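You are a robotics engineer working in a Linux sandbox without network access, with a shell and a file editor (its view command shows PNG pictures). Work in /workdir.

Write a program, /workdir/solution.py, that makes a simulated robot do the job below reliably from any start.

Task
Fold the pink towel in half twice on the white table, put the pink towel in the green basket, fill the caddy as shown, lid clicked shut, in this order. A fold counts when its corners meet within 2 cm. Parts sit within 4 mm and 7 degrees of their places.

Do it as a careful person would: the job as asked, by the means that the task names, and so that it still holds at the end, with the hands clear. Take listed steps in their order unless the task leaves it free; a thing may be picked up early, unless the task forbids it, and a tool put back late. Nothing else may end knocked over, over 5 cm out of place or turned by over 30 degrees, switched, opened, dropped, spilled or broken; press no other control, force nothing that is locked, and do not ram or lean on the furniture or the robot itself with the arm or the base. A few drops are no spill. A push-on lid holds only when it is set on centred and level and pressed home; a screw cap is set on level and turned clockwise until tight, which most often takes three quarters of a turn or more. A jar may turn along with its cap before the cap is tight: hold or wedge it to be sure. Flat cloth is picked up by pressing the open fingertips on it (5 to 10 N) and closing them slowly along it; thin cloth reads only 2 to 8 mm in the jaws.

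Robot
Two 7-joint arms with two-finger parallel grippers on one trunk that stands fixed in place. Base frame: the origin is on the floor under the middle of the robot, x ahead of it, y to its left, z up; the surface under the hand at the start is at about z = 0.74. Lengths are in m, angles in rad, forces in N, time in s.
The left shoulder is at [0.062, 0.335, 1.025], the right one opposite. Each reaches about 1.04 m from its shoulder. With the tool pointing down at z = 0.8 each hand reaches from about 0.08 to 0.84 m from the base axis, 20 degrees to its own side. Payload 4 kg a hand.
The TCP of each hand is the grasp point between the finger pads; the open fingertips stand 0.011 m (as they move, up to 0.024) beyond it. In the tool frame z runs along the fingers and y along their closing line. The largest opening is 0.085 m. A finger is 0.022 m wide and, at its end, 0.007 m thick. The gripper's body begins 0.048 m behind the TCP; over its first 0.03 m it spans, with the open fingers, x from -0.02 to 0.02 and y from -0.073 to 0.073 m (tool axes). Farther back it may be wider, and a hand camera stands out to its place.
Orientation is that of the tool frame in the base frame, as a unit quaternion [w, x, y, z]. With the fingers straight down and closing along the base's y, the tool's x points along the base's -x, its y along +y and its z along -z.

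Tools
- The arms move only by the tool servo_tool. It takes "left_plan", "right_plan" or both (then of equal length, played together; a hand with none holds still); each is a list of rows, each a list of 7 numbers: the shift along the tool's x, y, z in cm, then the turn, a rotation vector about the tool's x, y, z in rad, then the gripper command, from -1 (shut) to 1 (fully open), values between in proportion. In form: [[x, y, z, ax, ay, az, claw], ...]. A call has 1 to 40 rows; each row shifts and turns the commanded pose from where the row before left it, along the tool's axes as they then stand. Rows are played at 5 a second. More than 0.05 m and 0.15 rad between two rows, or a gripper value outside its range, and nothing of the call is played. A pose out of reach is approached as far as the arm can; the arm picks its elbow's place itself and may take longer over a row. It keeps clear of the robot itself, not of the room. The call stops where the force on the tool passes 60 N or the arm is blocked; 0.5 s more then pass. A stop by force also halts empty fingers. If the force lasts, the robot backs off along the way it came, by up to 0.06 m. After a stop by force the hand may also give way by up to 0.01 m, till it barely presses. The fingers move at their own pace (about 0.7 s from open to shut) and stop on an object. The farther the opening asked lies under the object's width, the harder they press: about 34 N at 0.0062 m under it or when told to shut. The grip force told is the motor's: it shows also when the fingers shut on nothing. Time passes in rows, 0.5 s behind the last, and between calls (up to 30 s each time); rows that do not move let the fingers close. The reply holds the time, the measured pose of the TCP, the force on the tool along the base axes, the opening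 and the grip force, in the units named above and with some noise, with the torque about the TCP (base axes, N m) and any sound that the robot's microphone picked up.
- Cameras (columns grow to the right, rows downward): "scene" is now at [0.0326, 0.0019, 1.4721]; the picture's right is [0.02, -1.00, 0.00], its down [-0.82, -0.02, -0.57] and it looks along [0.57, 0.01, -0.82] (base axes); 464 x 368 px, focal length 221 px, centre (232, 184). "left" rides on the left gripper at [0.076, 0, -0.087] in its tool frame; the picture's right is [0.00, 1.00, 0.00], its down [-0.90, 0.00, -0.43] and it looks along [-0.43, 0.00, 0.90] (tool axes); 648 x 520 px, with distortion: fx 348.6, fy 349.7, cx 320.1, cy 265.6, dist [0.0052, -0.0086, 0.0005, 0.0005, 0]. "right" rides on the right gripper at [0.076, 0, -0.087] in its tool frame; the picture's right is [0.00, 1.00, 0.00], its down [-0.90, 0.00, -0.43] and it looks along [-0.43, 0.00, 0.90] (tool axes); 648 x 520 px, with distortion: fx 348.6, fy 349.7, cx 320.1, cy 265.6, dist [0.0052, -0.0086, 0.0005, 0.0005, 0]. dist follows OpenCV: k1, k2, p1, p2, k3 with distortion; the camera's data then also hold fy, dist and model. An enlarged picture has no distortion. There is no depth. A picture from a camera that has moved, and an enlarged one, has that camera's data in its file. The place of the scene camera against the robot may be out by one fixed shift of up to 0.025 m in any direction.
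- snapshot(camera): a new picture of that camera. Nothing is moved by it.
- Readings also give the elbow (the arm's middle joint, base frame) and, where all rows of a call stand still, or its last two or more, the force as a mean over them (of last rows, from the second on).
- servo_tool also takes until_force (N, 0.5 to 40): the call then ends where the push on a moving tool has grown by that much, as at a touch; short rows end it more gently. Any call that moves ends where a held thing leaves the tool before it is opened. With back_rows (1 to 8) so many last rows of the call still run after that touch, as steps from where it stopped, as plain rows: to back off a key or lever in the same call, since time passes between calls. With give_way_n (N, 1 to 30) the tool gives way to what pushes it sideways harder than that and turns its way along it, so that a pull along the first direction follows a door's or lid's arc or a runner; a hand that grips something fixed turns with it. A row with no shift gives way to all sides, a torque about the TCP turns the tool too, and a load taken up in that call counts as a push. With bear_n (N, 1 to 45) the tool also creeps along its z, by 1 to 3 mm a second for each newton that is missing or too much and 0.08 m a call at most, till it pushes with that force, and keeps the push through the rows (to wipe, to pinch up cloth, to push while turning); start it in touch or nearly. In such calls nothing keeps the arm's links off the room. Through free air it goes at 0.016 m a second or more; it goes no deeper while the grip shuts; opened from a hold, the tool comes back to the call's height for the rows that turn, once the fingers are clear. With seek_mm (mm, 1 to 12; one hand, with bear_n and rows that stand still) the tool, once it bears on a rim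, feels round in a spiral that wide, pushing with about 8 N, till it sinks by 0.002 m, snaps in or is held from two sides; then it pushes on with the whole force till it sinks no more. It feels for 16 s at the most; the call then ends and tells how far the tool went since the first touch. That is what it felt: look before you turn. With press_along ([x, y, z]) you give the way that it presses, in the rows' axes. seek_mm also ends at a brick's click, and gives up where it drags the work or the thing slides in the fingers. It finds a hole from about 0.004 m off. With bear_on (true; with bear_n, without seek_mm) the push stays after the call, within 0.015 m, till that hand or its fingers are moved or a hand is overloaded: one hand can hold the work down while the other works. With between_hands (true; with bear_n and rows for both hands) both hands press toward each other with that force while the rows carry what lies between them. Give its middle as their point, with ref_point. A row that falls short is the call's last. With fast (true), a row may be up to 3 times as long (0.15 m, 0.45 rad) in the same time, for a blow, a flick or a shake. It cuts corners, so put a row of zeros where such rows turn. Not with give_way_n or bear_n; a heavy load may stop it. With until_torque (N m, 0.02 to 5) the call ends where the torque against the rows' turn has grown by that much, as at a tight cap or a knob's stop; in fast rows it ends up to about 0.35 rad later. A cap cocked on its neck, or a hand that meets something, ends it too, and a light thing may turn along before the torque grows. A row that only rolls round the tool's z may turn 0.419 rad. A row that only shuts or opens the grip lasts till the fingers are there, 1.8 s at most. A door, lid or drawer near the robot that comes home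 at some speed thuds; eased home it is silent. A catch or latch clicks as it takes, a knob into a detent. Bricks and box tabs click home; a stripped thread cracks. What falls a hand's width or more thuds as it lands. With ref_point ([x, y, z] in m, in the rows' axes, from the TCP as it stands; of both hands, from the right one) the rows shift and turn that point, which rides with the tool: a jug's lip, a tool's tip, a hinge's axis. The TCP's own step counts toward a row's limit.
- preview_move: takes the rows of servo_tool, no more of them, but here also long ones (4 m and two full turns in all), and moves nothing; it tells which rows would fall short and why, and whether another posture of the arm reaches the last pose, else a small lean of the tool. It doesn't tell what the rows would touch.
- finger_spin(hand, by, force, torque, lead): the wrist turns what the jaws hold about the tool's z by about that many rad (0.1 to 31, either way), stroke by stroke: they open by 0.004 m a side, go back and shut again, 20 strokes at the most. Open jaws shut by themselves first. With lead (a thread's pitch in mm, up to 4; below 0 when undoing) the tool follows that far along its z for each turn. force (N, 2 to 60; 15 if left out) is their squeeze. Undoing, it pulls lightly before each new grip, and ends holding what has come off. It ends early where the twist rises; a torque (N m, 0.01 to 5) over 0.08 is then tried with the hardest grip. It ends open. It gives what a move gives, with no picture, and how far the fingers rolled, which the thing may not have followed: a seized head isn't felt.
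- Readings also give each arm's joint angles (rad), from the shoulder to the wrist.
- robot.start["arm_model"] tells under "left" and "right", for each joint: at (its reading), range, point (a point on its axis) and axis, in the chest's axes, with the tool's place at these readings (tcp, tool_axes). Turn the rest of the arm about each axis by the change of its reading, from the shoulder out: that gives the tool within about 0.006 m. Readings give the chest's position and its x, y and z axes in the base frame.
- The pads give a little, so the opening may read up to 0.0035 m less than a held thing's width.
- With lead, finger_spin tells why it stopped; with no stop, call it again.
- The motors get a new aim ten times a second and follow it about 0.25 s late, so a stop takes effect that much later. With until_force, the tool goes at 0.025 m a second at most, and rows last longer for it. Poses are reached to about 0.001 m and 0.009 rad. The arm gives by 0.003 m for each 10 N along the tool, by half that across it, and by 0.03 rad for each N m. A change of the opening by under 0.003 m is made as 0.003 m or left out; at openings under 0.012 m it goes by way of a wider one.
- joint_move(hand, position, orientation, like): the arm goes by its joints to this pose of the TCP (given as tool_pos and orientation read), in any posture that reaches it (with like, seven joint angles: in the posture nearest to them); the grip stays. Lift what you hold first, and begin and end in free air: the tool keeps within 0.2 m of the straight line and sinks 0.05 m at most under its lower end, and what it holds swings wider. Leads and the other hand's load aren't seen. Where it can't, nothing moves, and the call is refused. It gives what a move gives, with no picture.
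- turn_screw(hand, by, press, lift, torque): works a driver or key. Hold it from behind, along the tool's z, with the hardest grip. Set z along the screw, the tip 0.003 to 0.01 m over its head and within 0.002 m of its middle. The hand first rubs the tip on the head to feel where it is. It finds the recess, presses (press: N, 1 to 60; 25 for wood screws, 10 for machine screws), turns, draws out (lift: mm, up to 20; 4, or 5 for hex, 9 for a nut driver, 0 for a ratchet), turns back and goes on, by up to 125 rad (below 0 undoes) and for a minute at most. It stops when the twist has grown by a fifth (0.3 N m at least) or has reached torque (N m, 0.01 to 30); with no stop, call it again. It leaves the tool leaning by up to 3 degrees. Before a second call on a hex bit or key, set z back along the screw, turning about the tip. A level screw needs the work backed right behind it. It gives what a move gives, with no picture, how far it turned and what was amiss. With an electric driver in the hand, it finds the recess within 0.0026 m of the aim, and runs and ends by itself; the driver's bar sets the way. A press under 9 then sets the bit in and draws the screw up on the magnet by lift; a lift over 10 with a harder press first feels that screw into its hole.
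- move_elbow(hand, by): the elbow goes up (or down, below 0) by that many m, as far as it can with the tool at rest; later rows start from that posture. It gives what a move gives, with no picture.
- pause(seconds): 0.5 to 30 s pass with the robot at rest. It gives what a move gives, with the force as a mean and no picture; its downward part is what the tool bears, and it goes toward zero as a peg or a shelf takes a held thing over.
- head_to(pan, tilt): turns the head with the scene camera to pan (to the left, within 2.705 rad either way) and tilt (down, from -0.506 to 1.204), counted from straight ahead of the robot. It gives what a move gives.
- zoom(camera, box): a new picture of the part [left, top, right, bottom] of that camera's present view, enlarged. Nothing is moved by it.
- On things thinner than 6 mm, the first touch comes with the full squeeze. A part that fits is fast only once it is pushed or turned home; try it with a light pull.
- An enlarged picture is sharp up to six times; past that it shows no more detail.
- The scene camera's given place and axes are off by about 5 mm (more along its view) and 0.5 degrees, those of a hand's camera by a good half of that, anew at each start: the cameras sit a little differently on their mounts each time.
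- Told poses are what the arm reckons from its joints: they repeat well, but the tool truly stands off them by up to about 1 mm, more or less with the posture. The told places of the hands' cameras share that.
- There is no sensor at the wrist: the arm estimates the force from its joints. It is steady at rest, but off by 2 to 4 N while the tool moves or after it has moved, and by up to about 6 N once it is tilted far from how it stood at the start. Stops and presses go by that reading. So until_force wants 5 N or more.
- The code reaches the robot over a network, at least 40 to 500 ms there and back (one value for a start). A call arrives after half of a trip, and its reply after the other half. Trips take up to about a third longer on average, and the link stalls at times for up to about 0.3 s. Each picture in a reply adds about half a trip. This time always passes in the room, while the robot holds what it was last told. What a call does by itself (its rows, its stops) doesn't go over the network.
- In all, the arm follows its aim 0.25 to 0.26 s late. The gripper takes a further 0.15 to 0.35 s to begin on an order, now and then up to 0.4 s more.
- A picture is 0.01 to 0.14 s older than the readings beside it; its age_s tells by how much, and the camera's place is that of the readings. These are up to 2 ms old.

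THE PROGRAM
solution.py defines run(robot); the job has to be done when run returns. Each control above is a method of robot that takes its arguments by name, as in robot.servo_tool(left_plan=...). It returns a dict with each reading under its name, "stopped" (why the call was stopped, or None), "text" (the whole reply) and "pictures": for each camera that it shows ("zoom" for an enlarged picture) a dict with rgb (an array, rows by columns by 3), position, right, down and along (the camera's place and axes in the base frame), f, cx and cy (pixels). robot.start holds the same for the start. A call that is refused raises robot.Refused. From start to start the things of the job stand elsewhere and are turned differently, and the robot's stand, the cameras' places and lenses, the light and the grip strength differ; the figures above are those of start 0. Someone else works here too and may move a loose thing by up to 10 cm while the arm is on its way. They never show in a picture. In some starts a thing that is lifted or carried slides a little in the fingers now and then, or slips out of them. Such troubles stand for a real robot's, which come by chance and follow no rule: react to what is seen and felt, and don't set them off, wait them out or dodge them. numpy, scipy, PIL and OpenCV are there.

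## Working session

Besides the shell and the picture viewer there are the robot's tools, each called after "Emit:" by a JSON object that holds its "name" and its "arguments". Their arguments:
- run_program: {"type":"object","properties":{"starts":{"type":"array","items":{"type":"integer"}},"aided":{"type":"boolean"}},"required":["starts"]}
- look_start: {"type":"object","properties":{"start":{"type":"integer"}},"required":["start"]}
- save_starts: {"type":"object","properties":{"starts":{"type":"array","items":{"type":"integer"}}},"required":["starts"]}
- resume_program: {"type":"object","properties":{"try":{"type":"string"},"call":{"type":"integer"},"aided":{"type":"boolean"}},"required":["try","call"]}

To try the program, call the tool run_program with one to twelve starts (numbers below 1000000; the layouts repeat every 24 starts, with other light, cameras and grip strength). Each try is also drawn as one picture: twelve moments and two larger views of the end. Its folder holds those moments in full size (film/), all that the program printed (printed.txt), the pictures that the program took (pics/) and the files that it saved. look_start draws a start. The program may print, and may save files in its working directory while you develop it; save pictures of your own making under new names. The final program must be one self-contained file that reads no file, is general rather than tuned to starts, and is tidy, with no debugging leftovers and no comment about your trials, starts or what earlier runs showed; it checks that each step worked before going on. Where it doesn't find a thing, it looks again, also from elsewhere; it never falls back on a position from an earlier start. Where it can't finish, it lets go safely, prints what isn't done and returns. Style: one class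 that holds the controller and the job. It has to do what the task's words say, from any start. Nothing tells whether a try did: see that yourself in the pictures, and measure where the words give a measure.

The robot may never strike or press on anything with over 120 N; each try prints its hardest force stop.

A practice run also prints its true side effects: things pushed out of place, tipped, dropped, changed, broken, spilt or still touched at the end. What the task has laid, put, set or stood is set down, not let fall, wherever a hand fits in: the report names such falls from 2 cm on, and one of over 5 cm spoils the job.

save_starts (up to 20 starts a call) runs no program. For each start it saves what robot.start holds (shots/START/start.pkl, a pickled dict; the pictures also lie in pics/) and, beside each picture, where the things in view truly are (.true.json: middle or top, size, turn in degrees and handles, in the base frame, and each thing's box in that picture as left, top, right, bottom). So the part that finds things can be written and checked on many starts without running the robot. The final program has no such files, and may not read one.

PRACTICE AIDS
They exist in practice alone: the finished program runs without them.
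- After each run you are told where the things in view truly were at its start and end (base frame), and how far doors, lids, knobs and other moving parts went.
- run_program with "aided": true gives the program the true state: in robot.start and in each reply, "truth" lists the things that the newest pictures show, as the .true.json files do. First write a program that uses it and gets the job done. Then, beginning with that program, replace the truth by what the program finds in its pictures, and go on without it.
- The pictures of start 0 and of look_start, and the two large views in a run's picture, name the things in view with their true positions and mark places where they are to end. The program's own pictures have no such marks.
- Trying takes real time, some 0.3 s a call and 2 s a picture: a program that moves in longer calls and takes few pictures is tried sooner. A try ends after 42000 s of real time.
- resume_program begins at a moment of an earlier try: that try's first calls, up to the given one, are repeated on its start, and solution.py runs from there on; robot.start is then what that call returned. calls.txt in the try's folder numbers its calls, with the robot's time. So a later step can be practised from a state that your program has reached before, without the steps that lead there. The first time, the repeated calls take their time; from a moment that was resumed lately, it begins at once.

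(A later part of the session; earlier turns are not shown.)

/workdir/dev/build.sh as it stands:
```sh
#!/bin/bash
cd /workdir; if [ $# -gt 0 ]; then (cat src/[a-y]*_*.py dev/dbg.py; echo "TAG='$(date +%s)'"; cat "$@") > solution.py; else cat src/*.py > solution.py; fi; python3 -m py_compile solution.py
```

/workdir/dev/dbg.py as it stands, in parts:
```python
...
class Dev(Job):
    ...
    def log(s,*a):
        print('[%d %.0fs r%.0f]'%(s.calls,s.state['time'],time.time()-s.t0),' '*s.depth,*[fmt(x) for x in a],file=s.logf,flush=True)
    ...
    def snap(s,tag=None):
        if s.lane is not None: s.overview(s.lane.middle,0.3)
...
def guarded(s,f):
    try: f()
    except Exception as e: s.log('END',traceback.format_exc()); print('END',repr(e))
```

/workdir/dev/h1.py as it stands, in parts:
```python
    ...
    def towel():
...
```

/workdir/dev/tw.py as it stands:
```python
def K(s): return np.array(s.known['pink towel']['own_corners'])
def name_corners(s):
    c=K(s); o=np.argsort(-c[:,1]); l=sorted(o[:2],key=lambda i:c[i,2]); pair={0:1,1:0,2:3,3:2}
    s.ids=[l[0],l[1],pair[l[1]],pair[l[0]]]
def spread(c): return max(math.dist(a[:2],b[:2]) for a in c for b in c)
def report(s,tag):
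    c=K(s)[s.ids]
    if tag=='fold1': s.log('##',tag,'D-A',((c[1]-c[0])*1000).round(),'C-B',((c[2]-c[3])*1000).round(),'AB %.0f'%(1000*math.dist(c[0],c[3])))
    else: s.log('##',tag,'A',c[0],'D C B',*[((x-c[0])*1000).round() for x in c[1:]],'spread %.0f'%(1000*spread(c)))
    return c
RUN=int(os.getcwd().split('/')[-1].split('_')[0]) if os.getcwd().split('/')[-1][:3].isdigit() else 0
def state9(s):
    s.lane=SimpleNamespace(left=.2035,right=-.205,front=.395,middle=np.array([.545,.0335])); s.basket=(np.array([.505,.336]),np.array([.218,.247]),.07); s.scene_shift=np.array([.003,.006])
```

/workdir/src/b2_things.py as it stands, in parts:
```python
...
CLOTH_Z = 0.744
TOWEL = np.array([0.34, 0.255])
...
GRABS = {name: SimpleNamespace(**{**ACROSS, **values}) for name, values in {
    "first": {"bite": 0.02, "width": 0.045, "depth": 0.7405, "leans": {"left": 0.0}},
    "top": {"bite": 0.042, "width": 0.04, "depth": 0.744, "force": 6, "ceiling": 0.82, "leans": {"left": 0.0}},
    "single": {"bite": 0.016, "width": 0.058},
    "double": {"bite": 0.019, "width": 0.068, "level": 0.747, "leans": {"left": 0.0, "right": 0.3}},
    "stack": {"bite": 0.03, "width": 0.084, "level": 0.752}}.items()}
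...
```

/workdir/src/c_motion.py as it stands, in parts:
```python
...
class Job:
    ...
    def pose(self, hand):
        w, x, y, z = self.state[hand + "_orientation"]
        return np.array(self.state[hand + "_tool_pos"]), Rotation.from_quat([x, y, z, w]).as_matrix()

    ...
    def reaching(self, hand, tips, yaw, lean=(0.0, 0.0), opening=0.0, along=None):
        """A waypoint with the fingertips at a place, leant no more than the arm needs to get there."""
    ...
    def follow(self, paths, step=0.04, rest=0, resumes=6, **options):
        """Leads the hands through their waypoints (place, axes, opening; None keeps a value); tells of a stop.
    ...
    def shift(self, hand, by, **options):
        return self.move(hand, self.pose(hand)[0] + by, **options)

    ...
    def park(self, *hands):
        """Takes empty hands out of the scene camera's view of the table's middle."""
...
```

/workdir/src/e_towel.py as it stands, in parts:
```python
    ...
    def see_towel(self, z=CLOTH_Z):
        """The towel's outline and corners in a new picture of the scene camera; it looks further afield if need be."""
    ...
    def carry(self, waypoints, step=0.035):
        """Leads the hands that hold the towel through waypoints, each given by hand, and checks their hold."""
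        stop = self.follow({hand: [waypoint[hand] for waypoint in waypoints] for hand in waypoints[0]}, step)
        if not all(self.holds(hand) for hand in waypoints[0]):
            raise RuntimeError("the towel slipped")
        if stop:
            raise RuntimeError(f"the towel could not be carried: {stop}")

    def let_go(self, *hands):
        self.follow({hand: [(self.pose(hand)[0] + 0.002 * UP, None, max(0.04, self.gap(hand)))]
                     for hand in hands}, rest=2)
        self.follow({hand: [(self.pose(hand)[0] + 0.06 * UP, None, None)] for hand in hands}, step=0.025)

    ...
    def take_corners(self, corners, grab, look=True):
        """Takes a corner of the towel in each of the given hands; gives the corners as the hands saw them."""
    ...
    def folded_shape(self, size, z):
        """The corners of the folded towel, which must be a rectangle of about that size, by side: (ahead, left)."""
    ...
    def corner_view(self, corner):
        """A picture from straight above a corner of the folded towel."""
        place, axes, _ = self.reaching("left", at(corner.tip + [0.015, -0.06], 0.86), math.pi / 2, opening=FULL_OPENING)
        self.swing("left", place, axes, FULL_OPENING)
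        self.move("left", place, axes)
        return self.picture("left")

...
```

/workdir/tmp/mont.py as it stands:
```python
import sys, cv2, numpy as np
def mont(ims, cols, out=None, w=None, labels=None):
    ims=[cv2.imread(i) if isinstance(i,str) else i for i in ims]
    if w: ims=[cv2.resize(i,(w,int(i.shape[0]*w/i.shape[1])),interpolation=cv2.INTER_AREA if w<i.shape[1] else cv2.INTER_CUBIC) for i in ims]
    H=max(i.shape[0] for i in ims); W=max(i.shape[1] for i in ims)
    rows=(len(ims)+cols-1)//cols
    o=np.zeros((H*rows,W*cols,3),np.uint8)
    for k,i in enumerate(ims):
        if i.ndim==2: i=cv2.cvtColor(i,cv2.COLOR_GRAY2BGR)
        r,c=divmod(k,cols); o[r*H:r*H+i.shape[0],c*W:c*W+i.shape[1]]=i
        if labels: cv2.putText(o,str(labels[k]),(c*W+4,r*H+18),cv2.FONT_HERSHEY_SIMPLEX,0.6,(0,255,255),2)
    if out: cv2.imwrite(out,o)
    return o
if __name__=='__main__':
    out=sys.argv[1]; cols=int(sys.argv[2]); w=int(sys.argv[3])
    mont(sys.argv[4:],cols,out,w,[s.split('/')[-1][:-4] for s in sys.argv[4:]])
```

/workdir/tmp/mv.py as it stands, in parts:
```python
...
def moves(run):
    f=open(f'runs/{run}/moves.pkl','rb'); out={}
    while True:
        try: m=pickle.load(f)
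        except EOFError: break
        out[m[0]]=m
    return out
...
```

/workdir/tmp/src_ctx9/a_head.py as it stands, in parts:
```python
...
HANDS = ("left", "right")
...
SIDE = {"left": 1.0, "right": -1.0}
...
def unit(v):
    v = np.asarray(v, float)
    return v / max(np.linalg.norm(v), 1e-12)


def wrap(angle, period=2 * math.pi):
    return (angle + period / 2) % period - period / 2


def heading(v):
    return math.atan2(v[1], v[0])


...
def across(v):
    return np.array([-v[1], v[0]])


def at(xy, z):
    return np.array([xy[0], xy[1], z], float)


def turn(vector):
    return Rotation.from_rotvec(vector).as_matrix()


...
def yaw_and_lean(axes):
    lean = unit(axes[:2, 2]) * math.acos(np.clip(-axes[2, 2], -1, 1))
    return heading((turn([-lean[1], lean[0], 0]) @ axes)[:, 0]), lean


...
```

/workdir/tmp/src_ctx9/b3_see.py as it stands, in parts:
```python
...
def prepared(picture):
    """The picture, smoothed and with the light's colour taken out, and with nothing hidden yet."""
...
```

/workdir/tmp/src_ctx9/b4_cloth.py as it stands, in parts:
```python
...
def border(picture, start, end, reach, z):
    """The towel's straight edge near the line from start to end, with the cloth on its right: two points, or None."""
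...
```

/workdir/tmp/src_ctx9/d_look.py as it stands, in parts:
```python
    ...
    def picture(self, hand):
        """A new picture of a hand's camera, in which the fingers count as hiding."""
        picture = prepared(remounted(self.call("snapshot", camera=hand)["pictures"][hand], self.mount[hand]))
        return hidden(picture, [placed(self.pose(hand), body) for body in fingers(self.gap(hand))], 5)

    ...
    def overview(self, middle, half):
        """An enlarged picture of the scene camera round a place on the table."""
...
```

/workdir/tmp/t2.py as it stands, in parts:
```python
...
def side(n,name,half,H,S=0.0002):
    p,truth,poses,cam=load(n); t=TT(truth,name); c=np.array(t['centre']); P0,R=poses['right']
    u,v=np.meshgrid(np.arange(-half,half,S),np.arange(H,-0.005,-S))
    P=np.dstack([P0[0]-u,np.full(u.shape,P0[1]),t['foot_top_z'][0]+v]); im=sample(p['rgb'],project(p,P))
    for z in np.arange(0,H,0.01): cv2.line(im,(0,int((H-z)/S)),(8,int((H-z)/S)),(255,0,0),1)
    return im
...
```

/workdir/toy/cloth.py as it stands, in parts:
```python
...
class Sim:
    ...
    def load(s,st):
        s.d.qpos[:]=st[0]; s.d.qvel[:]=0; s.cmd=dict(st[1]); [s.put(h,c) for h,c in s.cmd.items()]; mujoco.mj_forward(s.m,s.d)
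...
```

```bash
cd /workdir && ls runs | tr '\n' ' '; for r in 037 038 039 040 041 042 043 044 045 047; do for d in runs/${r}_*; do [ -d $d ] && { echo == $d; grep '##' $d/log.txt | cut -c1-170; }; done; done
```

```text
003_start1 004_start19 005_start0 005_start13 005_start19 005_start21 006_start21 007_start115 007_start139 007_start163 007_start187 007_start19 007_start43 007_start67 007_start91 008_start1 008_start11 008_start16 008_start20 008_start5 008_start9 009_start1 009_start115 009_start139 009_start163 009_start18 009_start187 009_start20 009_start211 009_start235 009_start259 009_start9 009_start91 010_start9 011_start9 012_start9 013_start9 014_start9 015_start0 015_start10 015_start12 015_start13 015_start19 015_start2 015_start21 015_start5 016_start19 016_start24 016_start26 016_start34 016_start36 016_start43 016_start45 016_start5 017_start13 018_start9 019_start9 020_start9 021_start9 022_start9 023_start9 024_start0 024_start13 024_start18 024_start19 024_start20 024_start23 024_start5 024_start9 025_start0 026_start0 026_start1 026_start13 026_start18 026_start20 026_start23 026_start5 026_start9 027_start9 028_start9 029_start9 030_start9 031_start9 032_start9 033_start0 033_start13 033_start18 033_start20 033_start23 033_start4 033_start5 033_start9 034_start9 035_start1 035_start13 035_start17 035_start2 035_start21 035_start22 035_start7 035_start8 036_start1 036_start13 036_start17 036_start2 036_start21 036_start22 036_start7 036_start8 037_start9 038_start9 039_start9 040_start9 041_start9 042_start9 043_start9 044_start9 045_start9 046_start0 046_start10 046_start12 046_start17 046_start18 046_start3 046_start6 046_start8 047_start9 == runs/037_start9
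[3 225s r2]  ## fold1 A [0.454 0.147 0.743] D C B [0 -6 8] [14 -249 12] [21 -258 0] spread 259 tips [0.3803 -0.33 1.058]
[14 247s r77]  ## mid A [0.444 0.118 0.743] D C B [-1 -3 6] [21 -96 95] [25 -94 65] spread 98 tips [0.4884 0.0208 0.8116]
[16 250s r97]  ## held A [0.444 0.123 0.743] D C B [0 -3 6] [19 -12 49] [26 -8 17] spread 27 tips [0.4802 0.1017 0.7645]
[19 253s r118]  ## open A [0.444 0.122 0.743] D C B [-1 -3 6] [16 -21 70] [18 -48 16] spread 51 tips [0.4666 0.1053 0.7612]
[26 269s r155]  ## end A [0.444 0.122 0.743] D C B [-1 -3 5] [-8 25 2] [-12 1 23] spread 29 tips [0.38 -0.3301 1.059]
== runs/038_start9
[3 225s r4]  ## fold1 A [0.454 0.147 0.743] D C B [0 -6 8] [14 -249 12] [21 -258 0] spread 259
[3 225s r4]  ## {}
[14 251s r170]  ## mid A [0.443 0.116 0.743] D C B [0 -2 6] [21 -108 95] [25 -106 64] spread 110
[16 254s r211]  ## servo A [0.443 0.116 0.743] D C B [0 -2 6] [23 -44 79] [30 -40 48] spread 50
[18 255s r230]  ## servo A [0.443 0.116 0.743] D C B [0 -2 6] [28 -81 80] [35 -76 48] spread 86
[21 258s r273]  ## held A [0.443 0.116 0.743] D C B [0 -2 6] [22 -59 52] [30 -55 20] spread 63
[24 263s r346]  ## end A [0.444 0.112 0.743] D C B [0 -4 6] [4 -15 16] [68 -102 36] spread 123
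[28 275s r387]  ## final A [0.444 0.112 0.743] D C B [0 -4 6] [4 -15 16] [68 -102 36] spread 123
== runs/039_start9
[3 225s r5]  ## fold1 A [0.454 0.147 0.743] D C B [0 -6 8] [14 -249 12] [21 -258 0] spread 259
[3 225s r5]  ## {'swing': 2.2, 'zend': 0.775}
[14 247s r136]  ## mid A [0.443 0.116 0.743] D C B [0 -3 6] [23 -107 93] [25 -103 65] spread 109
[16 250s r159]  ## servo A [0.443 0.116 0.743] D C B [0 -3 6] [32 -44 84] [40 -39 52] spread 56
[18 252s r173]  ## servo A [0.443 0.116 0.743] D C B [0 -3 6] [35 -88 81] [42 -83 51] spread 95
[21 255s r197]  ## held A [0.443 0.117 0.743] D C B [0 -3 6] [30 -71 59] [37 -67 28] spread 77
[24 260s r221]  ## end A [0.443 0.11 0.743] D C B [0 -4 6] [61 -137 32] [128 -164 0] spread 208
[28 275s r247]  ## final A [0.443 0.11 0.743] D C B [0 -4 6] [61 -137 32] [128 -164 0] spread 208
== runs/040_start9
[3 225s r4]  ## fold1 A [0.454 0.147 0.743] D C B [0 -6 8] [14 -249 12] [21 -258 0] spread 259
[3 225s r4]  ## {'bite': 0.026}
[14 249s r199]  ## mid A [0.456 0.124 0.743] D C B [-1 -1 6] [6 -111 85] [14 -112 66] spread 113
[16 252s r255]  ## servo A [0.455 0.124 0.743] D C B [0 -1 6] [27 -47 76] [25 -41 52] spread 54
== runs/041_start9
[3 225s r4]  ## fold1 A [0.454 0.147 0.743] D C B [0 -6 8] [14 -249 12] [21 -258 0] spread 259
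[3 225s r4]  ## {}
[14 248s r185]  ## mid A [0.445 0.117 0.743] D C B [0 -2 6] [20 -109 93] [22 -107 64] spread 111
[16 251s r233]  ## servo A [0.445 0.117 0.743] D C B [-1 -2 6] [25 -45 81] [30 -40 51] spread 51
[18 253s r257]  ## servo A [0.445 0.117 0.743] D C B [-1 -2 6] [25 -43 82] [23 -32 48] spread 50
[21 256s r303]  ## held A [0.445 0.117 0.743] D C B [-1 -2 6] [26 -28 54] [22 -15 18] spread 38
[24 261s r358]  ## end A [0.433 0.108 0.743] D C B [-1 -3 6] [47 43 21] [20 -15 42] spread 66
[28 276s r397]  ## final A [0.433 0.108 0.743] D C B [-1 -3 6] [47 43 21] [20 -15 42] spread 66
== runs/042_start9
[3 225s r4]  ## fold1 A [0.454 0.147 0.743] D C B [0 -6 8] [14 -249 12] [21 -258 0] spread 259
[3 225s r4]  ## {'swing': 0.8, 'delta': -0.01, 'fwd': 0.045}
[14 247s r136]  ## mid A [0.444 0.118 0.743] D C B [0 -3 6] [23 -115 93] [27 -114 63] spread 117
[16 250s r161]  ## servo A [0.444 0.118 0.743] D C B [0 -3 6] [15 -53 77] [19 -52 47] spread 55
[18 251s r178]  ## servo A [0.444 0.118 0.743] D C B [0 -3 6] [15 -52 77] [20 -50 47] spread 54
[21 254s r224]  ## held A [0.441 0.119 0.743] D C B [0 -2 6] [15 -28 48] [20 -27 17] spread 34
[24 259s r289]  ## end A [0.436 0.116 0.743] D C B [-1 -3 6] [2 34 3] [2 15 15] spread 37
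[28 270s r319]  ## final A [0.436 0.116 0.743] D C B [-1 -3 6] [2 34 3] [2 15 15] spread 37
== runs/043_start9
[3 225s r4]  ## fold1 A [0.454 0.147 0.743] D C B [0 -6 8] [14 -249 12] [21 -258 0] spread 259
[3 225s r4]  ## {}
[16 248s r164]  ## servo A [0.444 0.116 0.743] D C B [-1 -3 6] [16 -77 76] [17 -74 50] spread 79
[18 250s r186]  ## servo A [0.444 0.116 0.743] D C B [-1 -3 6] [17 -89 77] [18 -86 50] spread 91
[20 251s r205]  ## servo A [0.444 0.116 0.743] D C B [-1 -3 6] [23 -89 77] [24 -85 50] spread 92
[22 253s r242]  ## held A [0.442 0.121 0.743] D C B [0 -3 6] [21 -70 46] [22 -67 20] spread 73
[25 259s r315]  ## end A [0.431 0.125 0.743] D C B [0 -3 6] [5 5 35] [2 -16 22] spread 21
[31 267s r335]  ## final A [0.431 0.125 0.743] D C B [0 -3 6] [5 5 35] [2 -16 22] spread 21
== runs/044_start9
[2 225s r3]  ## fold1 D-A [0 -6 8] C-B [-7 9 12] AB 259
== runs/045_start9
[2 225s r2]  ## fold1 D-A [0 -6 8] C-B [-7 9 12] AB 259
[28 275s r269]  ## fold2 A [0.435 0.118 0.743] D C B [0 -3 6] [17 26 30] [10 11 28] spread 34
[49 324s r566]  ## basket A [0.413 0.372 0.747] D C B [-9 -7 5] [-9 18 16] [-15 -1 21] spread 25
== runs/047_start9
[2 225s r2]  ## fold1 D-A [0 -6 8] C-B [-7 9 12] AB 259
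[13 257s r258]  ## mid A [0.443 0.081 0.743] D C B [0 -3 6] [22 -93 82] [27 -91 51] spread 96
[14 257s r267]  ## edge {left:0.1726 right:0.1726}
[16 260s r326]  ## held A [0.443 0.08 0.743] D C B [-1 -2 6] [20 -20 45] [26 -20 13] spread 33
[23 276s r419]  ## flipped A [0.438 0.075 0.743] D C B [0 -3 6] [23 63 0] [31 43 20] spread 70
[29 296s r615]  ## regrabbed A [0.461 0.106 0.742] D C B [0 -5 10] [-4 28 18] [13 12 37] spread 33
[31 298s r649]  ## back A [0.461 0.076 0.754] D C B [-4 -10 20] [-8 16 53] [9 -1 72] spread 26
[33 300s r677]  ## placed A [0.448 0.041 0.743] D C B [3 -2 9] [2 36 37] [19 20 56] spread 38
[38 308s r718]  ## released A [0.432 0.016 0.743] D C B [0 -1 6] [-9 50 4] [1 30 16] spread 52
```

```bash
cd /workdir && python3 - <<'E'
import pickle,glob
f=sorted(glob.glob('runs/045_start9/my/*.pkl'))[-1]
d=pickle.load(open(f,'rb'))
for t in d[1]:
    if 'towel' in t['name']: print(t)
E
ls dev; ls runs/047_start9 runs/047_start9/my
```

```text
{'name': 'pink towel', 'centre': [0.489, 0.33, 0.76], 'corners': [[0.404, 0.39, 0.763], [0.429, 0.253, 0.761], [0.59, 0.301, 0.766], [0.548, 0.416, 0.752]], 'top_z': 0.781, 'own_corners': [[0.404, 0.39, 0.763], [0.404, 0.365, 0.752], [0.413, 0.372, 0.747], [0.398, 0.371, 0.768]], 'lies_open': 0.26}
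build.sh
cl.py
cl2.py
dbg.py
e1.py
e2.py
e3.py
e4.py
e5.py
e6.py
e7.py
e8.py
e9.py
f1.py
f2.py
flip.py
g1.py
g2.py
h1.py
h10.py
h2.py
h3.py
h4.py
h5.py
h6.py
h7.py
h8.py
h9.py
lib.py
mk.sh
ov.py
tw.py
runs/047_start9:
calls.txt
film
film.png
log.txt
moves.pkl
my
pics
printed.txt
solution.py

runs/047_start9/my:
002_snap.pkl
002_snap.png
003_folded_shape.pkl
003_folded_shape.png
007_seen_anew.pkl
007_seen_anew.png
008_seen_anew.pkl
008_seen_anew.png
013_look9.pkl
013_look9.png
014_flip.pkl
014_flip.png
016_flip.pkl
016_flip.png
023_look9.pkl
023_look9.png
029_look9.pkl
029_look9.png
031_look9.pkl
031_look9.png
033_look9.pkl
033_look9.png
038_look9.pkl
038_look9.png
042_corner_view.pkl
042_corner_view.png
```

```bash
cd /workdir && python3 tmp/mont.py tmp/m.png 3 460 runs/047_start9/my/013_look9.png runs/047_start9/my/016_flip.png runs/047_start9/my/023_look9.png runs/047_start9/my/029_look9.png runs/047_start9/my/031_look9.png runs/047_start9/my/042_corner_view.png; cat src/d_look.py
```

```text
    # ------------------------------------------------------------------ looking

    def picture(self, hand):
        """A new picture of a hand's camera, in which the fingers count as hiding."""
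        picture = prepared(remounted(self.call("snapshot", camera=hand)["pictures"][hand], self.mount[hand]))
        return hidden(picture, [placed(self.pose(hand), body) for body in fingers(self.gap(hand))], 5)

    def look(self, hand, target, distance, yaw, pitch=0.25):
        """A picture of a place from above, which shows it just over the fingers."""
        axes = tool_axes(yaw, pitch * way(yaw))
        tips = target - axes @ (CAMERA_PLACE + distance * np.array([-0.3, 0, 0.954]) - [0, 0, fingertip(FULL_OPENING)])
        place, axes, opening = self.reaching(hand, tips, yaw, pitch * way(yaw), FULL_OPENING)
        self.swing(hand, place, axes, opening)
        if np.linalg.norm(place - self.pose(hand)[0]) > 0.01:
            self.move(hand, place, axes)
        return self.picture(hand)

    def turn_head(self, target):
        sight = at(target, TABLE_Z) - self.scene["position"]
        self.call("head_to", pan=heading(sight), tilt=min(math.atan2(-sight[2], np.linalg.norm(sight[:2])), 1.2))
        self.scene = prepared(self.call("snapshot", camera="scene")["pictures"]["scene"])

    def overview(self, middle, half):
        """An enlarged picture of the scene camera round a place on the table."""
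        target = at(middle - self.scene_shift, TABLE_Z)
        size = np.array(self.scene["open"].shape[::-1])
        reach = size * min(self.scene["f"] * half / np.linalg.norm(target - self.scene["position"]) / size[1], 0.5)
        centre = np.clip(project(self.scene, [target])[0], reach, size - reach)
        zoom = self.call("zoom", camera="scene", box=[*map(float, centre - reach), *map(float, centre + reach)])
        picture = prepared(zoom["pictures"]["zoom"])
        return {**picture, "position": picture["position"] + at(self.scene_shift, 0)}

    def sight(self, colour, middle, half, least):
        """About where the largest patch of a colour lies; the head turns further till it sees one, then a hand looks."""
        for aside in (0.0, 0.3, -0.3, None):
            if aside is None:
                picture = self.look("left" if middle[1] > 0.1 else "right", at(middle, TABLE_Z), 0.5, 0.0)
            else:
                self.turn_head(middle + [0, aside])
                picture = self.overview(middle, max(half))
            found = patches(picture, colour, middle, half, TABLE_Z + 0.02, 0.003)
            if found and area(found[0][0]) > least:
                return bounding_box(found[0][0])[0]
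        raise RuntimeError(f"nothing {colour} is to be seen on the table")

    def find_basket(self, near):
        """Notes the middle, size and yaw of the basket's rim."""
        for yaw in (0.0, -0.7, 0.7, 0.0):
            found = patches(self.look("left", at(near, RIM_Z), 0.4, yaw), "green", near, 0.3, RIM_Z, 0.002)
            if found:
                near, size, _ = self.basket = bounding_box(found[0][0])
                if size.min() > 0.19 and found[0][1].mean() > 0.8:
                    return
        raise RuntimeError("the green basket is not to be found")

    def find_parts(self, keys, near, half):
        """Notes where parts stand near a place, looking from more sides while one is missing."""
        pictures, missing = [], list(keys)
        for yaws in ((0.0, 1.2), (-1.2,), (0.6,)):
            pictures += [self.look("right", at(near, TRAY_Z + 0.03), 0.4, yaw) for yaw in yaws]
            for key in list(missing):
                pose, belief = find_part(PARTS[key], pictures, near, half)
                if belief > 0.25:
                    self.loose[key] = (pose[0], self.tray[1]) if self.tray and PARTS[key].nestle else pose
                    missing.remove(key)
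            if not missing:
                break
        return missing

    def survey(self):
        """Finds the basket, the tray and the parts, and the lane between them in which the towel is folded."""
        self.park(*HANDS)
        near = self.sight("green", np.array([0.5, 0.25]), (0.3, 0.6), 0.01)
        dish = self.sight("blue", near - [0.04, 0.6], (0.15, 0.4), 0.0012)
        self.find_basket(near)
        if "dish" in self.find_parts(PARTS, dish + [0.095, -0.02], (0.17, 0.24)):
            raise RuntimeError("the soap dish is not to be found")
        yaw = wrap(heading(self.loose["dish"][1][:, 0]) + math.pi / 2, math.pi) - math.pi / 2
        self.tray = standing(placed(standing(self.loose["dish"][0], 0, yaw), at(-DISH_ON_TRAY, 0)), TABLE_Z, yaw)
        self.mark_lane()
        self.caddy_spot = np.array([max(self.lane.front + 0.07, 0.41), self.tray[0][1] - 0.34])
        self.turn_head(self.lane.middle)

    def mark_lane(self):
        middle, size, yaw = self.basket
        rim = placed(standing(middle, 0, yaw), block((-size[0] / 2, size[0] / 2), [-size[1] / 2], [0]))
        edge = placed(self.tray, block([-TRAY[0] / 2], (-TRAY[1] / 2, TRAY[1] / 6), [0]))
        left, right = rim[:, 1].min(), edge[:, 1].max()
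        front = max(middle[0] - size[0] / 2, 0.29)
        self.lane = SimpleNamespace(left=left, right=right, front=front,
                                    middle=np.array([front + 0.15, max(left - 0.2, (left + right) / 2 - 0.012)]))
```

View /workdir/tmp/m.png

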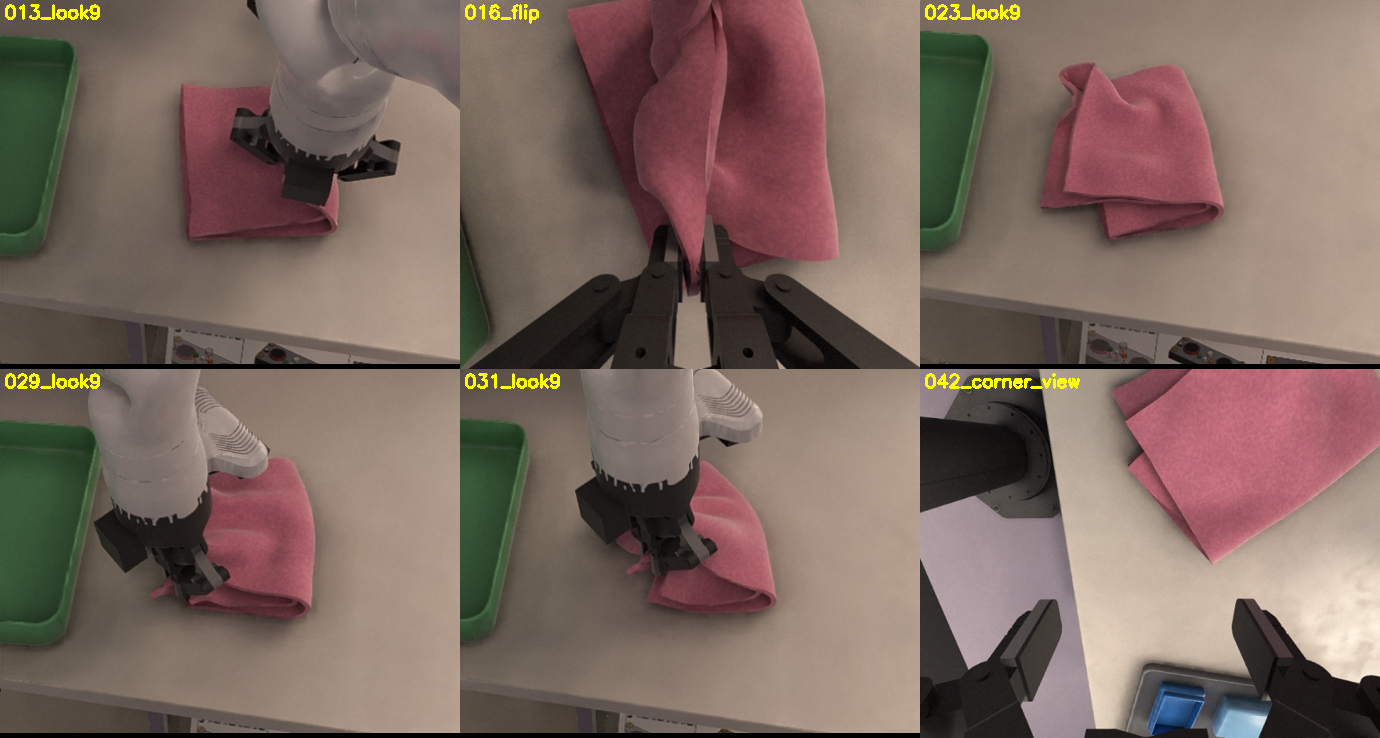

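```bash
cd /workdir
cat > dev/ov.py <<'E'
def look9(s,tag):
    s.overview(K(s)[s.ids][0][:2]+[0.07,-0.03],0.19); return report(s,tag)
def flip(s,swing=math.pi/4,end=0.005,apart=0.012,top=0.85,zend=0.764,zs=0.76,fwd=0.09,o1=0.016,bite=0.019,dx=-0.015):
    shape = s.folded_shape(TOWEL * [0.5, 1], CLOTH_Z + 0.004)
    s.facing = {"left": math.pi, "right": 0.0}
    seen=s.take_corners({hand: shape[SIDE[hand], -1] for hand in HANDS}, SimpleNamespace(**{**vars(GRABS["double"]),'bite':bite}))
    st = {hand: (s.tips(hand), *yaw_and_lean(s.pose(hand)[1])) for hand in HANDS}
    over = unit(sum(side[1] * corner.tip for side, corner in shape.items())); ahead=-across(over)
    def W(h,along,z,share=1,opening=0.,ap=0.):
        tips,yaw,lean=st[h]
        if h=='right': lean=lean+min(1,2*share)*(0.3*ahead-lean)
        return s.reaching(h,at(tips[:2]+along*over+(SIDE[h]*ap/2+dx*share)*ahead,z),yaw+SIDE[h]*swing*share,lean,opening)
    s.carry([{h:W(h,a,z,k,0,apart*k) for h in HANDS} for a,z,k in ((0,.77,0),(-.01,top-.03,0),(0.0,top,.2),(0.05,top,.6),(0.1,.82,1))],0.025)
    c=look9(s,'mid')
    edge=(c[0][:2]-st['right'][0][:2])@over; s.log('## edge',edge); e=edge+end
    s.carry([{h:W(h,e-0.02,.79,1,0,apart) for h in HANDS},{h:W(h,e,zend,1,0,apart) for h in HANDS}],0.02)
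    s.follow({h:[W(h,e+.001,zend,1,o1,apart)] for h in HANDS},rest=2)
    s.follow({h:[W(h,e+fwd/2,zs,1,.025,apart+0.01),W(h,e+fwd,zs+.003,1,.03,apart+0.03),W(h,e+fwd,.86,1,.03,apart+0.04)] for h in HANDS},step=0.015)
    s.shift("right", [-0.02, -0.14, 0.1]); s.park(*HANDS)
    return look9(s,'flipped'),over
def relay(s,over,bite=0.026,width=0.076,back=0.06,zl=0.825,zr=0.772,slack=0.006):
    c=K(s)[s.ids]; ahead=-across(over)
    outline,corners=s.see_towel(0.747); s.log('## corners',*corners)
    pick=lambda d:max(corners,key=lambda k:k.tip@d)
    near,far=pick(2*over-ahead),pick(2*over+ahead)
    ahead=unit(far.tip-near.tip); over=across(ahead); near.inward=unit(ahead-over); far.inward=unit(-ahead-over)
    s.facing={"left": math.pi, "right": 0.0}
    s.take_corners({'left':far,'right':near},SimpleNamespace(**{**vars(GRABS['double']),'bite':bite,'width':width,'leans':{'left':0.0,'right':0.2}}),look=False)
    st={h:(s.tips(h)[:2],*yaw_and_lean(s.pose(h)[1])) for h in HANDS}; top=c[2:,:2].mean(0)
    rel={h:st[h][0]-top for h in HANDS}; s.log('## rel',rel); look9(s,'regrabbed')
    def P(xy,z,dyaw=0.,sl=0.):
        R=turn([0,0,dyaw])[:2,:2]
        return {h:s.reaching(h,at(xy+R@(rel[h]-sl*ahead*(h=='left')),z),st[h][1]+dyaw,st[h][2]) for h in HANDS}
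    c=K(s)[s.ids]; goal=c[:2,:2].mean(0)
    s.carry([P(top,.775),P(top+.3*(goal-top),zl-.01),P(goal-back*over,zl)],0.02)
    for z,b in ((0.80,0.025),(zr,0.)):
        c=look9(s,'back'); pic=s.picture('right'); goal=c[:2,:2].mean(0)
        edge=border(prepared(s.robot.snapshot(camera='left')['pictures']['left']),goal+0.03*ahead,goal+0.15*ahead,0.03,0.747); s.calls+=1
        if z==0.80: dyaw=0 if edge is None else wrap(heading(edge[1]-edge[0])-heading(ahead))
        s.log('## dyaw',dyaw,edge)
        s.carry([P(goal-b*over,z,dyaw,slack)],0.012)
    look9(s,'placed'); s.picture('right')
    s.let_go(*HANDS); s.shift("right", [-0.02, -0.14, 0.1]); s.park(*HANDS); c=look9(s,'released'); s.log('## vs goal',(c[2:,:2].mean(0)-goal)*1000); s.corner_view(SimpleNamespace(tip=c[0][:2]))
E
cat > dev/h9.py <<'E'
def run(robot):
    s=Dev(robot); state9(s)
    def go():
        s.snap(); name_corners(s); report(s,'fold1')
        c,over=flip(s); relay(s,over)
    guarded(s,go)
E
dev/build.sh dev/tw.py dev/ov.py dev/h9.py && python3 tmp/names.py
```

```text
undefined set()
unknown attrs set()
unused {'on_plane', 'TAG', 'RUN'} {'work'}
```

Emit:
{"name": "resume_program", "arguments": {"try": "026_start9", "call": 92, "aided": true}}

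```text
start 9: the program ran to its end; ended at 312 s after 53 calls; force stops 1, the hardest at 60 N; side effects: none; picture: runs/048_start9/film.png
truly, at the start (base frame, m): pink towel middle [0.523, -0.013, 0.76], its own corners [[0.555, -0.006, 0.743], [0.455, 0.068, 0.746], [0.465, -0.153, 0.743], [0.629, -0.038, 0.806]], 37% lying open; white table top [0.78, -0.31, 0.74], turned -90.0 degrees; green basket top [0.505, 0.333, 0.744], turned -86.0 degrees; wash caddy middle [0.641, -0.076, 0.758], turned -145.0 degrees; blue soap dish middle [0.481, -0.28, 0.754], turned -103.0 degrees; yellow soap middle [0.456, -0.39, 0.757], turned -103.0 degrees; red tooth mug middle [0.676, -0.297, 0.788], turned -130.0 degrees; toothpaste tube middle [0.674, -0.391, 0.806], turned -39.0 degrees; wooden comb middle [0.6, -0.425, 0.819], turned -103.0 degrees; orange toothbrush middle [0.649, -0.452, 0.833], turned -103.0 degrees; soap dish lid middle [0.578, -0.294, 0.755], turned 168.0 degrees; grey toiletries tray middle [0.561, -0.355, 0.762], turned -103.0 degrees; green basket middle [0.505, 0.333, 0.76], turned -86.0 degrees
truly, at the end (base frame, m): pink towel middle [0.534, 0.064, 0.756], its own corners [[0.455, 0.111, 0.754], [0.446, 0.095, 0.749], [0.448, 0.097, 0.743], [0.457, 0.104, 0.76]], 26% lying open; white table top [0.78, -0.31, 0.74], turned -90.0 degrees; green basket top [0.505, 0.333, 0.744], turned -86.0 degrees; wash caddy middle [0.466, -0.698, 0.758], turned -90.0 degrees; blue soap dish middle [0.481, -0.28, 0.754], turned -103.0 degrees; yellow soap middle [0.456, -0.39, 0.757], turned -103.0 degrees; red tooth mug middle [0.676, -0.297, 0.788], turned -130.0 degrees; toothpaste tube middle [0.674, -0.391, 0.806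], turned -39.0 degrees; wooden comb middle [0.6, -0.425, 0.819], turned -103.0 degrees; orange toothbrush middle [0.649, -0.452, 0.833], turned -103.0 degrees; soap dish lid middle [0.578, -0.294, 0.755], turned 168.0 degrees; green basket middle [0.505, 0.333, 0.76], turned -86.0 degrees; grey toiletries tray middle [0.561, -0.355, 0.762], turned -103.0 degrees
```

```bash
cd /workdir; grep -E '##|!!|>|END|take_corners|gather|carry' runs/048_start9/log.txt | cut -c1-260; ls runs/048_start9/my/*.png | xargs -n1 basename | tr '\n' ' '
```

```text
[2 225s r2]  ## fold1 D-A [0 -6 8] C-B [-7 9 12] AB 259
[7 234s r17]   seen_anew left [0.6315 -0.1032] -> <tip=[0.6271 -0.0981] inward=[-0.7771 0.6294] angle=1.524 flaw=0.0002687>
[8 234s r18]   seen_anew right [0.473 -0.113] -> <tip=[0.4679 -0.1083] inward=[0.7658 0.6431] angle=1.342 flaw=0.001706>
[11 244s r67]   gather (0.0077 0.0071) ([0.6048 -0.086 0.7399] [0.4969 -0.0896 0.7438])
[11 244s r67]  take_corners {left:<tip=[0.6271 -0.0981] inward=[-0.7771 0.6294] angle=1.524 flaw=0.0002687> right:<tip=[0.4679 -0.1083] inward=[0.7658 0.6431] angle=1.342 flaw=0.001706>} gaps (0.0077 0.0071) ([0.6048 -0.086 0.7399] [0.4969 -0.0896 0.7438])
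[12 248s r89]  carry (0.0068 0.0071) ([0.5894 0.0151 0.8154] [0.4733 0.0085 0.8176])
[13 248s r91]  ## mid A [0.443 0.063 0.743] D C B [0 -3 6] [6 -53 101] [10 -51 70] spread 53
[13 248s r91]  ## edge 0.1547
[14 250s r107]  carry (0.0068 0.0071) ([0.5883 0.0724 0.7646] [0.4713 0.0686 0.766])
[21 265s r154]  ## flipped A [0.442 0.078 0.743] D C B [-1 -2 6] [4 76 10] [-1 59 9] spread 78
[22 265s r155]  ## corners <tip=[0.4437 0.0668] inward=[0.9685 -0.2489] angle=1.995 flaw=0.003203> <tip=[0.4726 -0.0129] inward=[0.424 0.9057] angle=1.689 flaw=0.0005301> <tip=[0.6482 0.0465] inward=[-0.9441 0.3298] angle=1.474 flaw=0.00057> <tip=[0.5955 0.184
[25 274s r168]   > servo_tool right hand out of reach, approached as far as the arm can: row 12 (row 12: the arm would meet the other arm; s | the right wrist leant on something, up to 4 N
[29 285s r249]   gather (0.0077 0.0095) ([0.5708 0.1601 0.7402] [0.4892 0.1442 0.7443])
[29 285s r249]  take_corners {left:<tip=[0.5955 0.1843] inward=[-0.5781 -0.816] angle=1.404 flaw=0.000565> right:<tip=[0.4532 0.16] inward=[0.816 -0.5781] angle=1.854 flaw=0.001549>} gaps (0.0077 0.0095) ([0.5708 0.1601 0.7402] [0.4892 0.1442 0.7443])
[29 285s r249]  ## rel {left:[0.1273 0.0146] right:[0.0457 -0.0013]}
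[30 285s r253]  ## regrabbed A [0.453 0.101 0.743] D C B [-1 -2 6] [5 59 3] [10 51 3] spread 61
[31 288s r286]  carry (0.0077 0.0095) ([0.5883 0.0566 0.8202] [0.5085 0.0402 0.8216])
[32 288s r289]  ## back A [0.448 0.097 0.743] D C B [-1 -2 5] [29 -41 80] [34 -49 81] spread 60
[34 288s r298]  ## dyaw 0.03476 [0.4769 0.1021 0.5945 0.1264]
[35 291s r319]  carry (0.0077 0.0095) ([0.5744 0.09 0.8001] [0.4956 0.0714 0.8002])
[36 291s r323]  ## back A [0.448 0.097 0.743] D C B [-1 -2 5] [16 -11 58] [21 -19 59] spread 28
[38 291s r335]  ## dyaw 0.03476 [0.4768 0.1028 0.5944 0.1271]
[39 293s r357]  carry (0.0077 0.0095) ([0.5695 0.1138 0.7722] [0.4912 0.0958 0.7715])
[40 293s r361]  ## placed A [0.448 0.098 0.743] D C B [-1 -3 5] [11 13 30] [17 4 30] spread 20
[44 299s r408]  > servo_tool right hand out of reach, approached as far as the arm can: row 2 (row 2: the arm would meet the other arm; sho
[46 302s r417]  > joint_move the left forearm leant on something, up to 4 N | stopped (right hand): the force on the tool passed its limit at 60 N (the readings are from after the stop); t
[49 305s r424]  ## released A [0.448 0.097 0.743] D C B [-2 -2 6] [7 14 11] [9 7 17] spread 18
[49 305s r424]  ## vs goal [8.5 11.5]
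002_snap.png 003_folded_shape.png 007_seen_anew.png 008_seen_anew.png 013_look9.png 021_look9.png 022_relay.png 030_look9.png 032_look9.png 033_relay.png 036_look9.png 037_relay.png 040_look9.png 041_relay.png 049_look9.png 053_corner_view.png 
```

```bash
cd /workdir && R=runs/048_start9/my; python3 tmp/mont.py tmp/m.png 4 380 $R/013_look9.png $R/021_look9.png $R/030_look9.png $R/032_look9.png $R/033_relay.png $R/041_relay.png $R/049_look9.png $R/053_corner_view.png; python3 - <<'E'
import pickle
f=open('/workdir/runs/048_start9/moves.pkl','rb')
while True:
    try: n,name,k,_,r=pickle.load(f)
    except EOFError: break
    if 22<n<48: print(n,name,k.get('hand',''),'L',r['left_tool_pos'],r['left_elbow'],'R',r['right_tool_pos'],r['right_elbow'],(r['stopped'] or '')[:60])
    if n in (25,44,46): print('   ',[l for l in r['text'].split('\n') if 'reach' in l or 'leant' in l or 'stopped' in l])
E
```

```text
23 joint_move left L [0.6395, 0.1731, 1.0126] [0.3361, 0.255, 1.3333] R [0.3805, -0.3298, 1.0801] [0.071, -0.3341, 1.4449] 
25 servo_tool  L [0.6396, 0.1723, 1.0126] [0.3368, 0.255, 1.333] R [0.4113, 0.0976, 1.0194] [0.2079, -0.14, 1.37] 
    ['right hand out of reach, approached as far as the arm can: row 12 (row 12: the arm would meet the other arm; short by 0.037 m and 0.052 rad)', 'the right wrist leant on something, up to 4 N']
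26 servo_tool  L [0.5816, 0.1642, 0.8419] [0.338, 0.252, 1.3309] R [0.4754, 0.1434, 0.8422] [0.271, -0.064, 1.2731] 
27 servo_tool  L [0.5816, 0.1619, 0.7881] [0.36, 0.243, 1.3069] R [0.4761, 0.1435, 0.789] [0.2789, -0.0498, 1.2489] 
28 servo_tool  L [0.5805, 0.1616, 0.7543] [0.3759, 0.2377, 1.2871] R [0.4758, 0.1442, 0.7573] [0.2838, -0.041, 1.233] 
29 servo_tool  L [0.5712, 0.1603, 0.7642] [0.3689, 0.2408, 1.2971] R [0.4848, 0.1468, 0.7677] [0.281, -0.042, 1.2371] 
31 servo_tool  L [0.5889, 0.0567, 0.8442] [0.3578, 0.206, 1.2951] R [0.5041, 0.0428, 0.845] [0.2779, -0.1239, 1.32] 
35 servo_tool  L [0.5748, 0.0903, 0.8241] [0.3532, 0.2241, 1.3071] R [0.4909, 0.074, 0.8236] [0.2739, -0.0989, 1.304] 
39 servo_tool  L [0.5701, 0.1142, 0.7962] [0.362, 0.234, 1.302] R [0.4866, 0.0983, 0.7949] [0.2779, -0.077, 1.28] 
42 servo_tool  L [0.572, 0.1143, 0.799] [0.3599, 0.2358, 1.3038] R [0.485, 0.099, 0.7963] [0.28, -0.0771, 1.28] 
43 servo_tool  L [0.5711, 0.1144, 0.8582] [0.374, 0.317, 1.3049] R [0.4848, 0.0989, 0.8557] [0.267, -0.094, 1.3049] 
44 servo_tool  L [0.5677, 0.1036, 0.8653] [0.373, 0.304, 1.305] R [0.4789, 0.0792, 0.8694] [0.2641, -0.104, 1.3151] 
    ['right hand out of reach, approached as far as the arm can: row 2 (row 2: the arm would meet the other arm; short by 0.035 m and 0.0 rad)']
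45 servo_tool  L [0.5643, 0.1066, 1.0088] [0.3339, 0.305, 1.3428] R [0.4768, 0.0807, 1.0127] [0.243, -0.1329, 1.349] 
46 joint_move left L [0.5509, 0.1314, 1.0141] [0.3199, 0.3029, 1.3541] R [0.4758, 0.0838, 1.0173] [0.235, -0.1309, 1.352] stopped (right hand): the force on the tool passed its limit
    ['the left forearm leant on something, up to 4 N', 'stopped (right hand): the force on the tool passed its limit at 60 N (the readings are from after the stop); the commanded pose is now the measured one']
```

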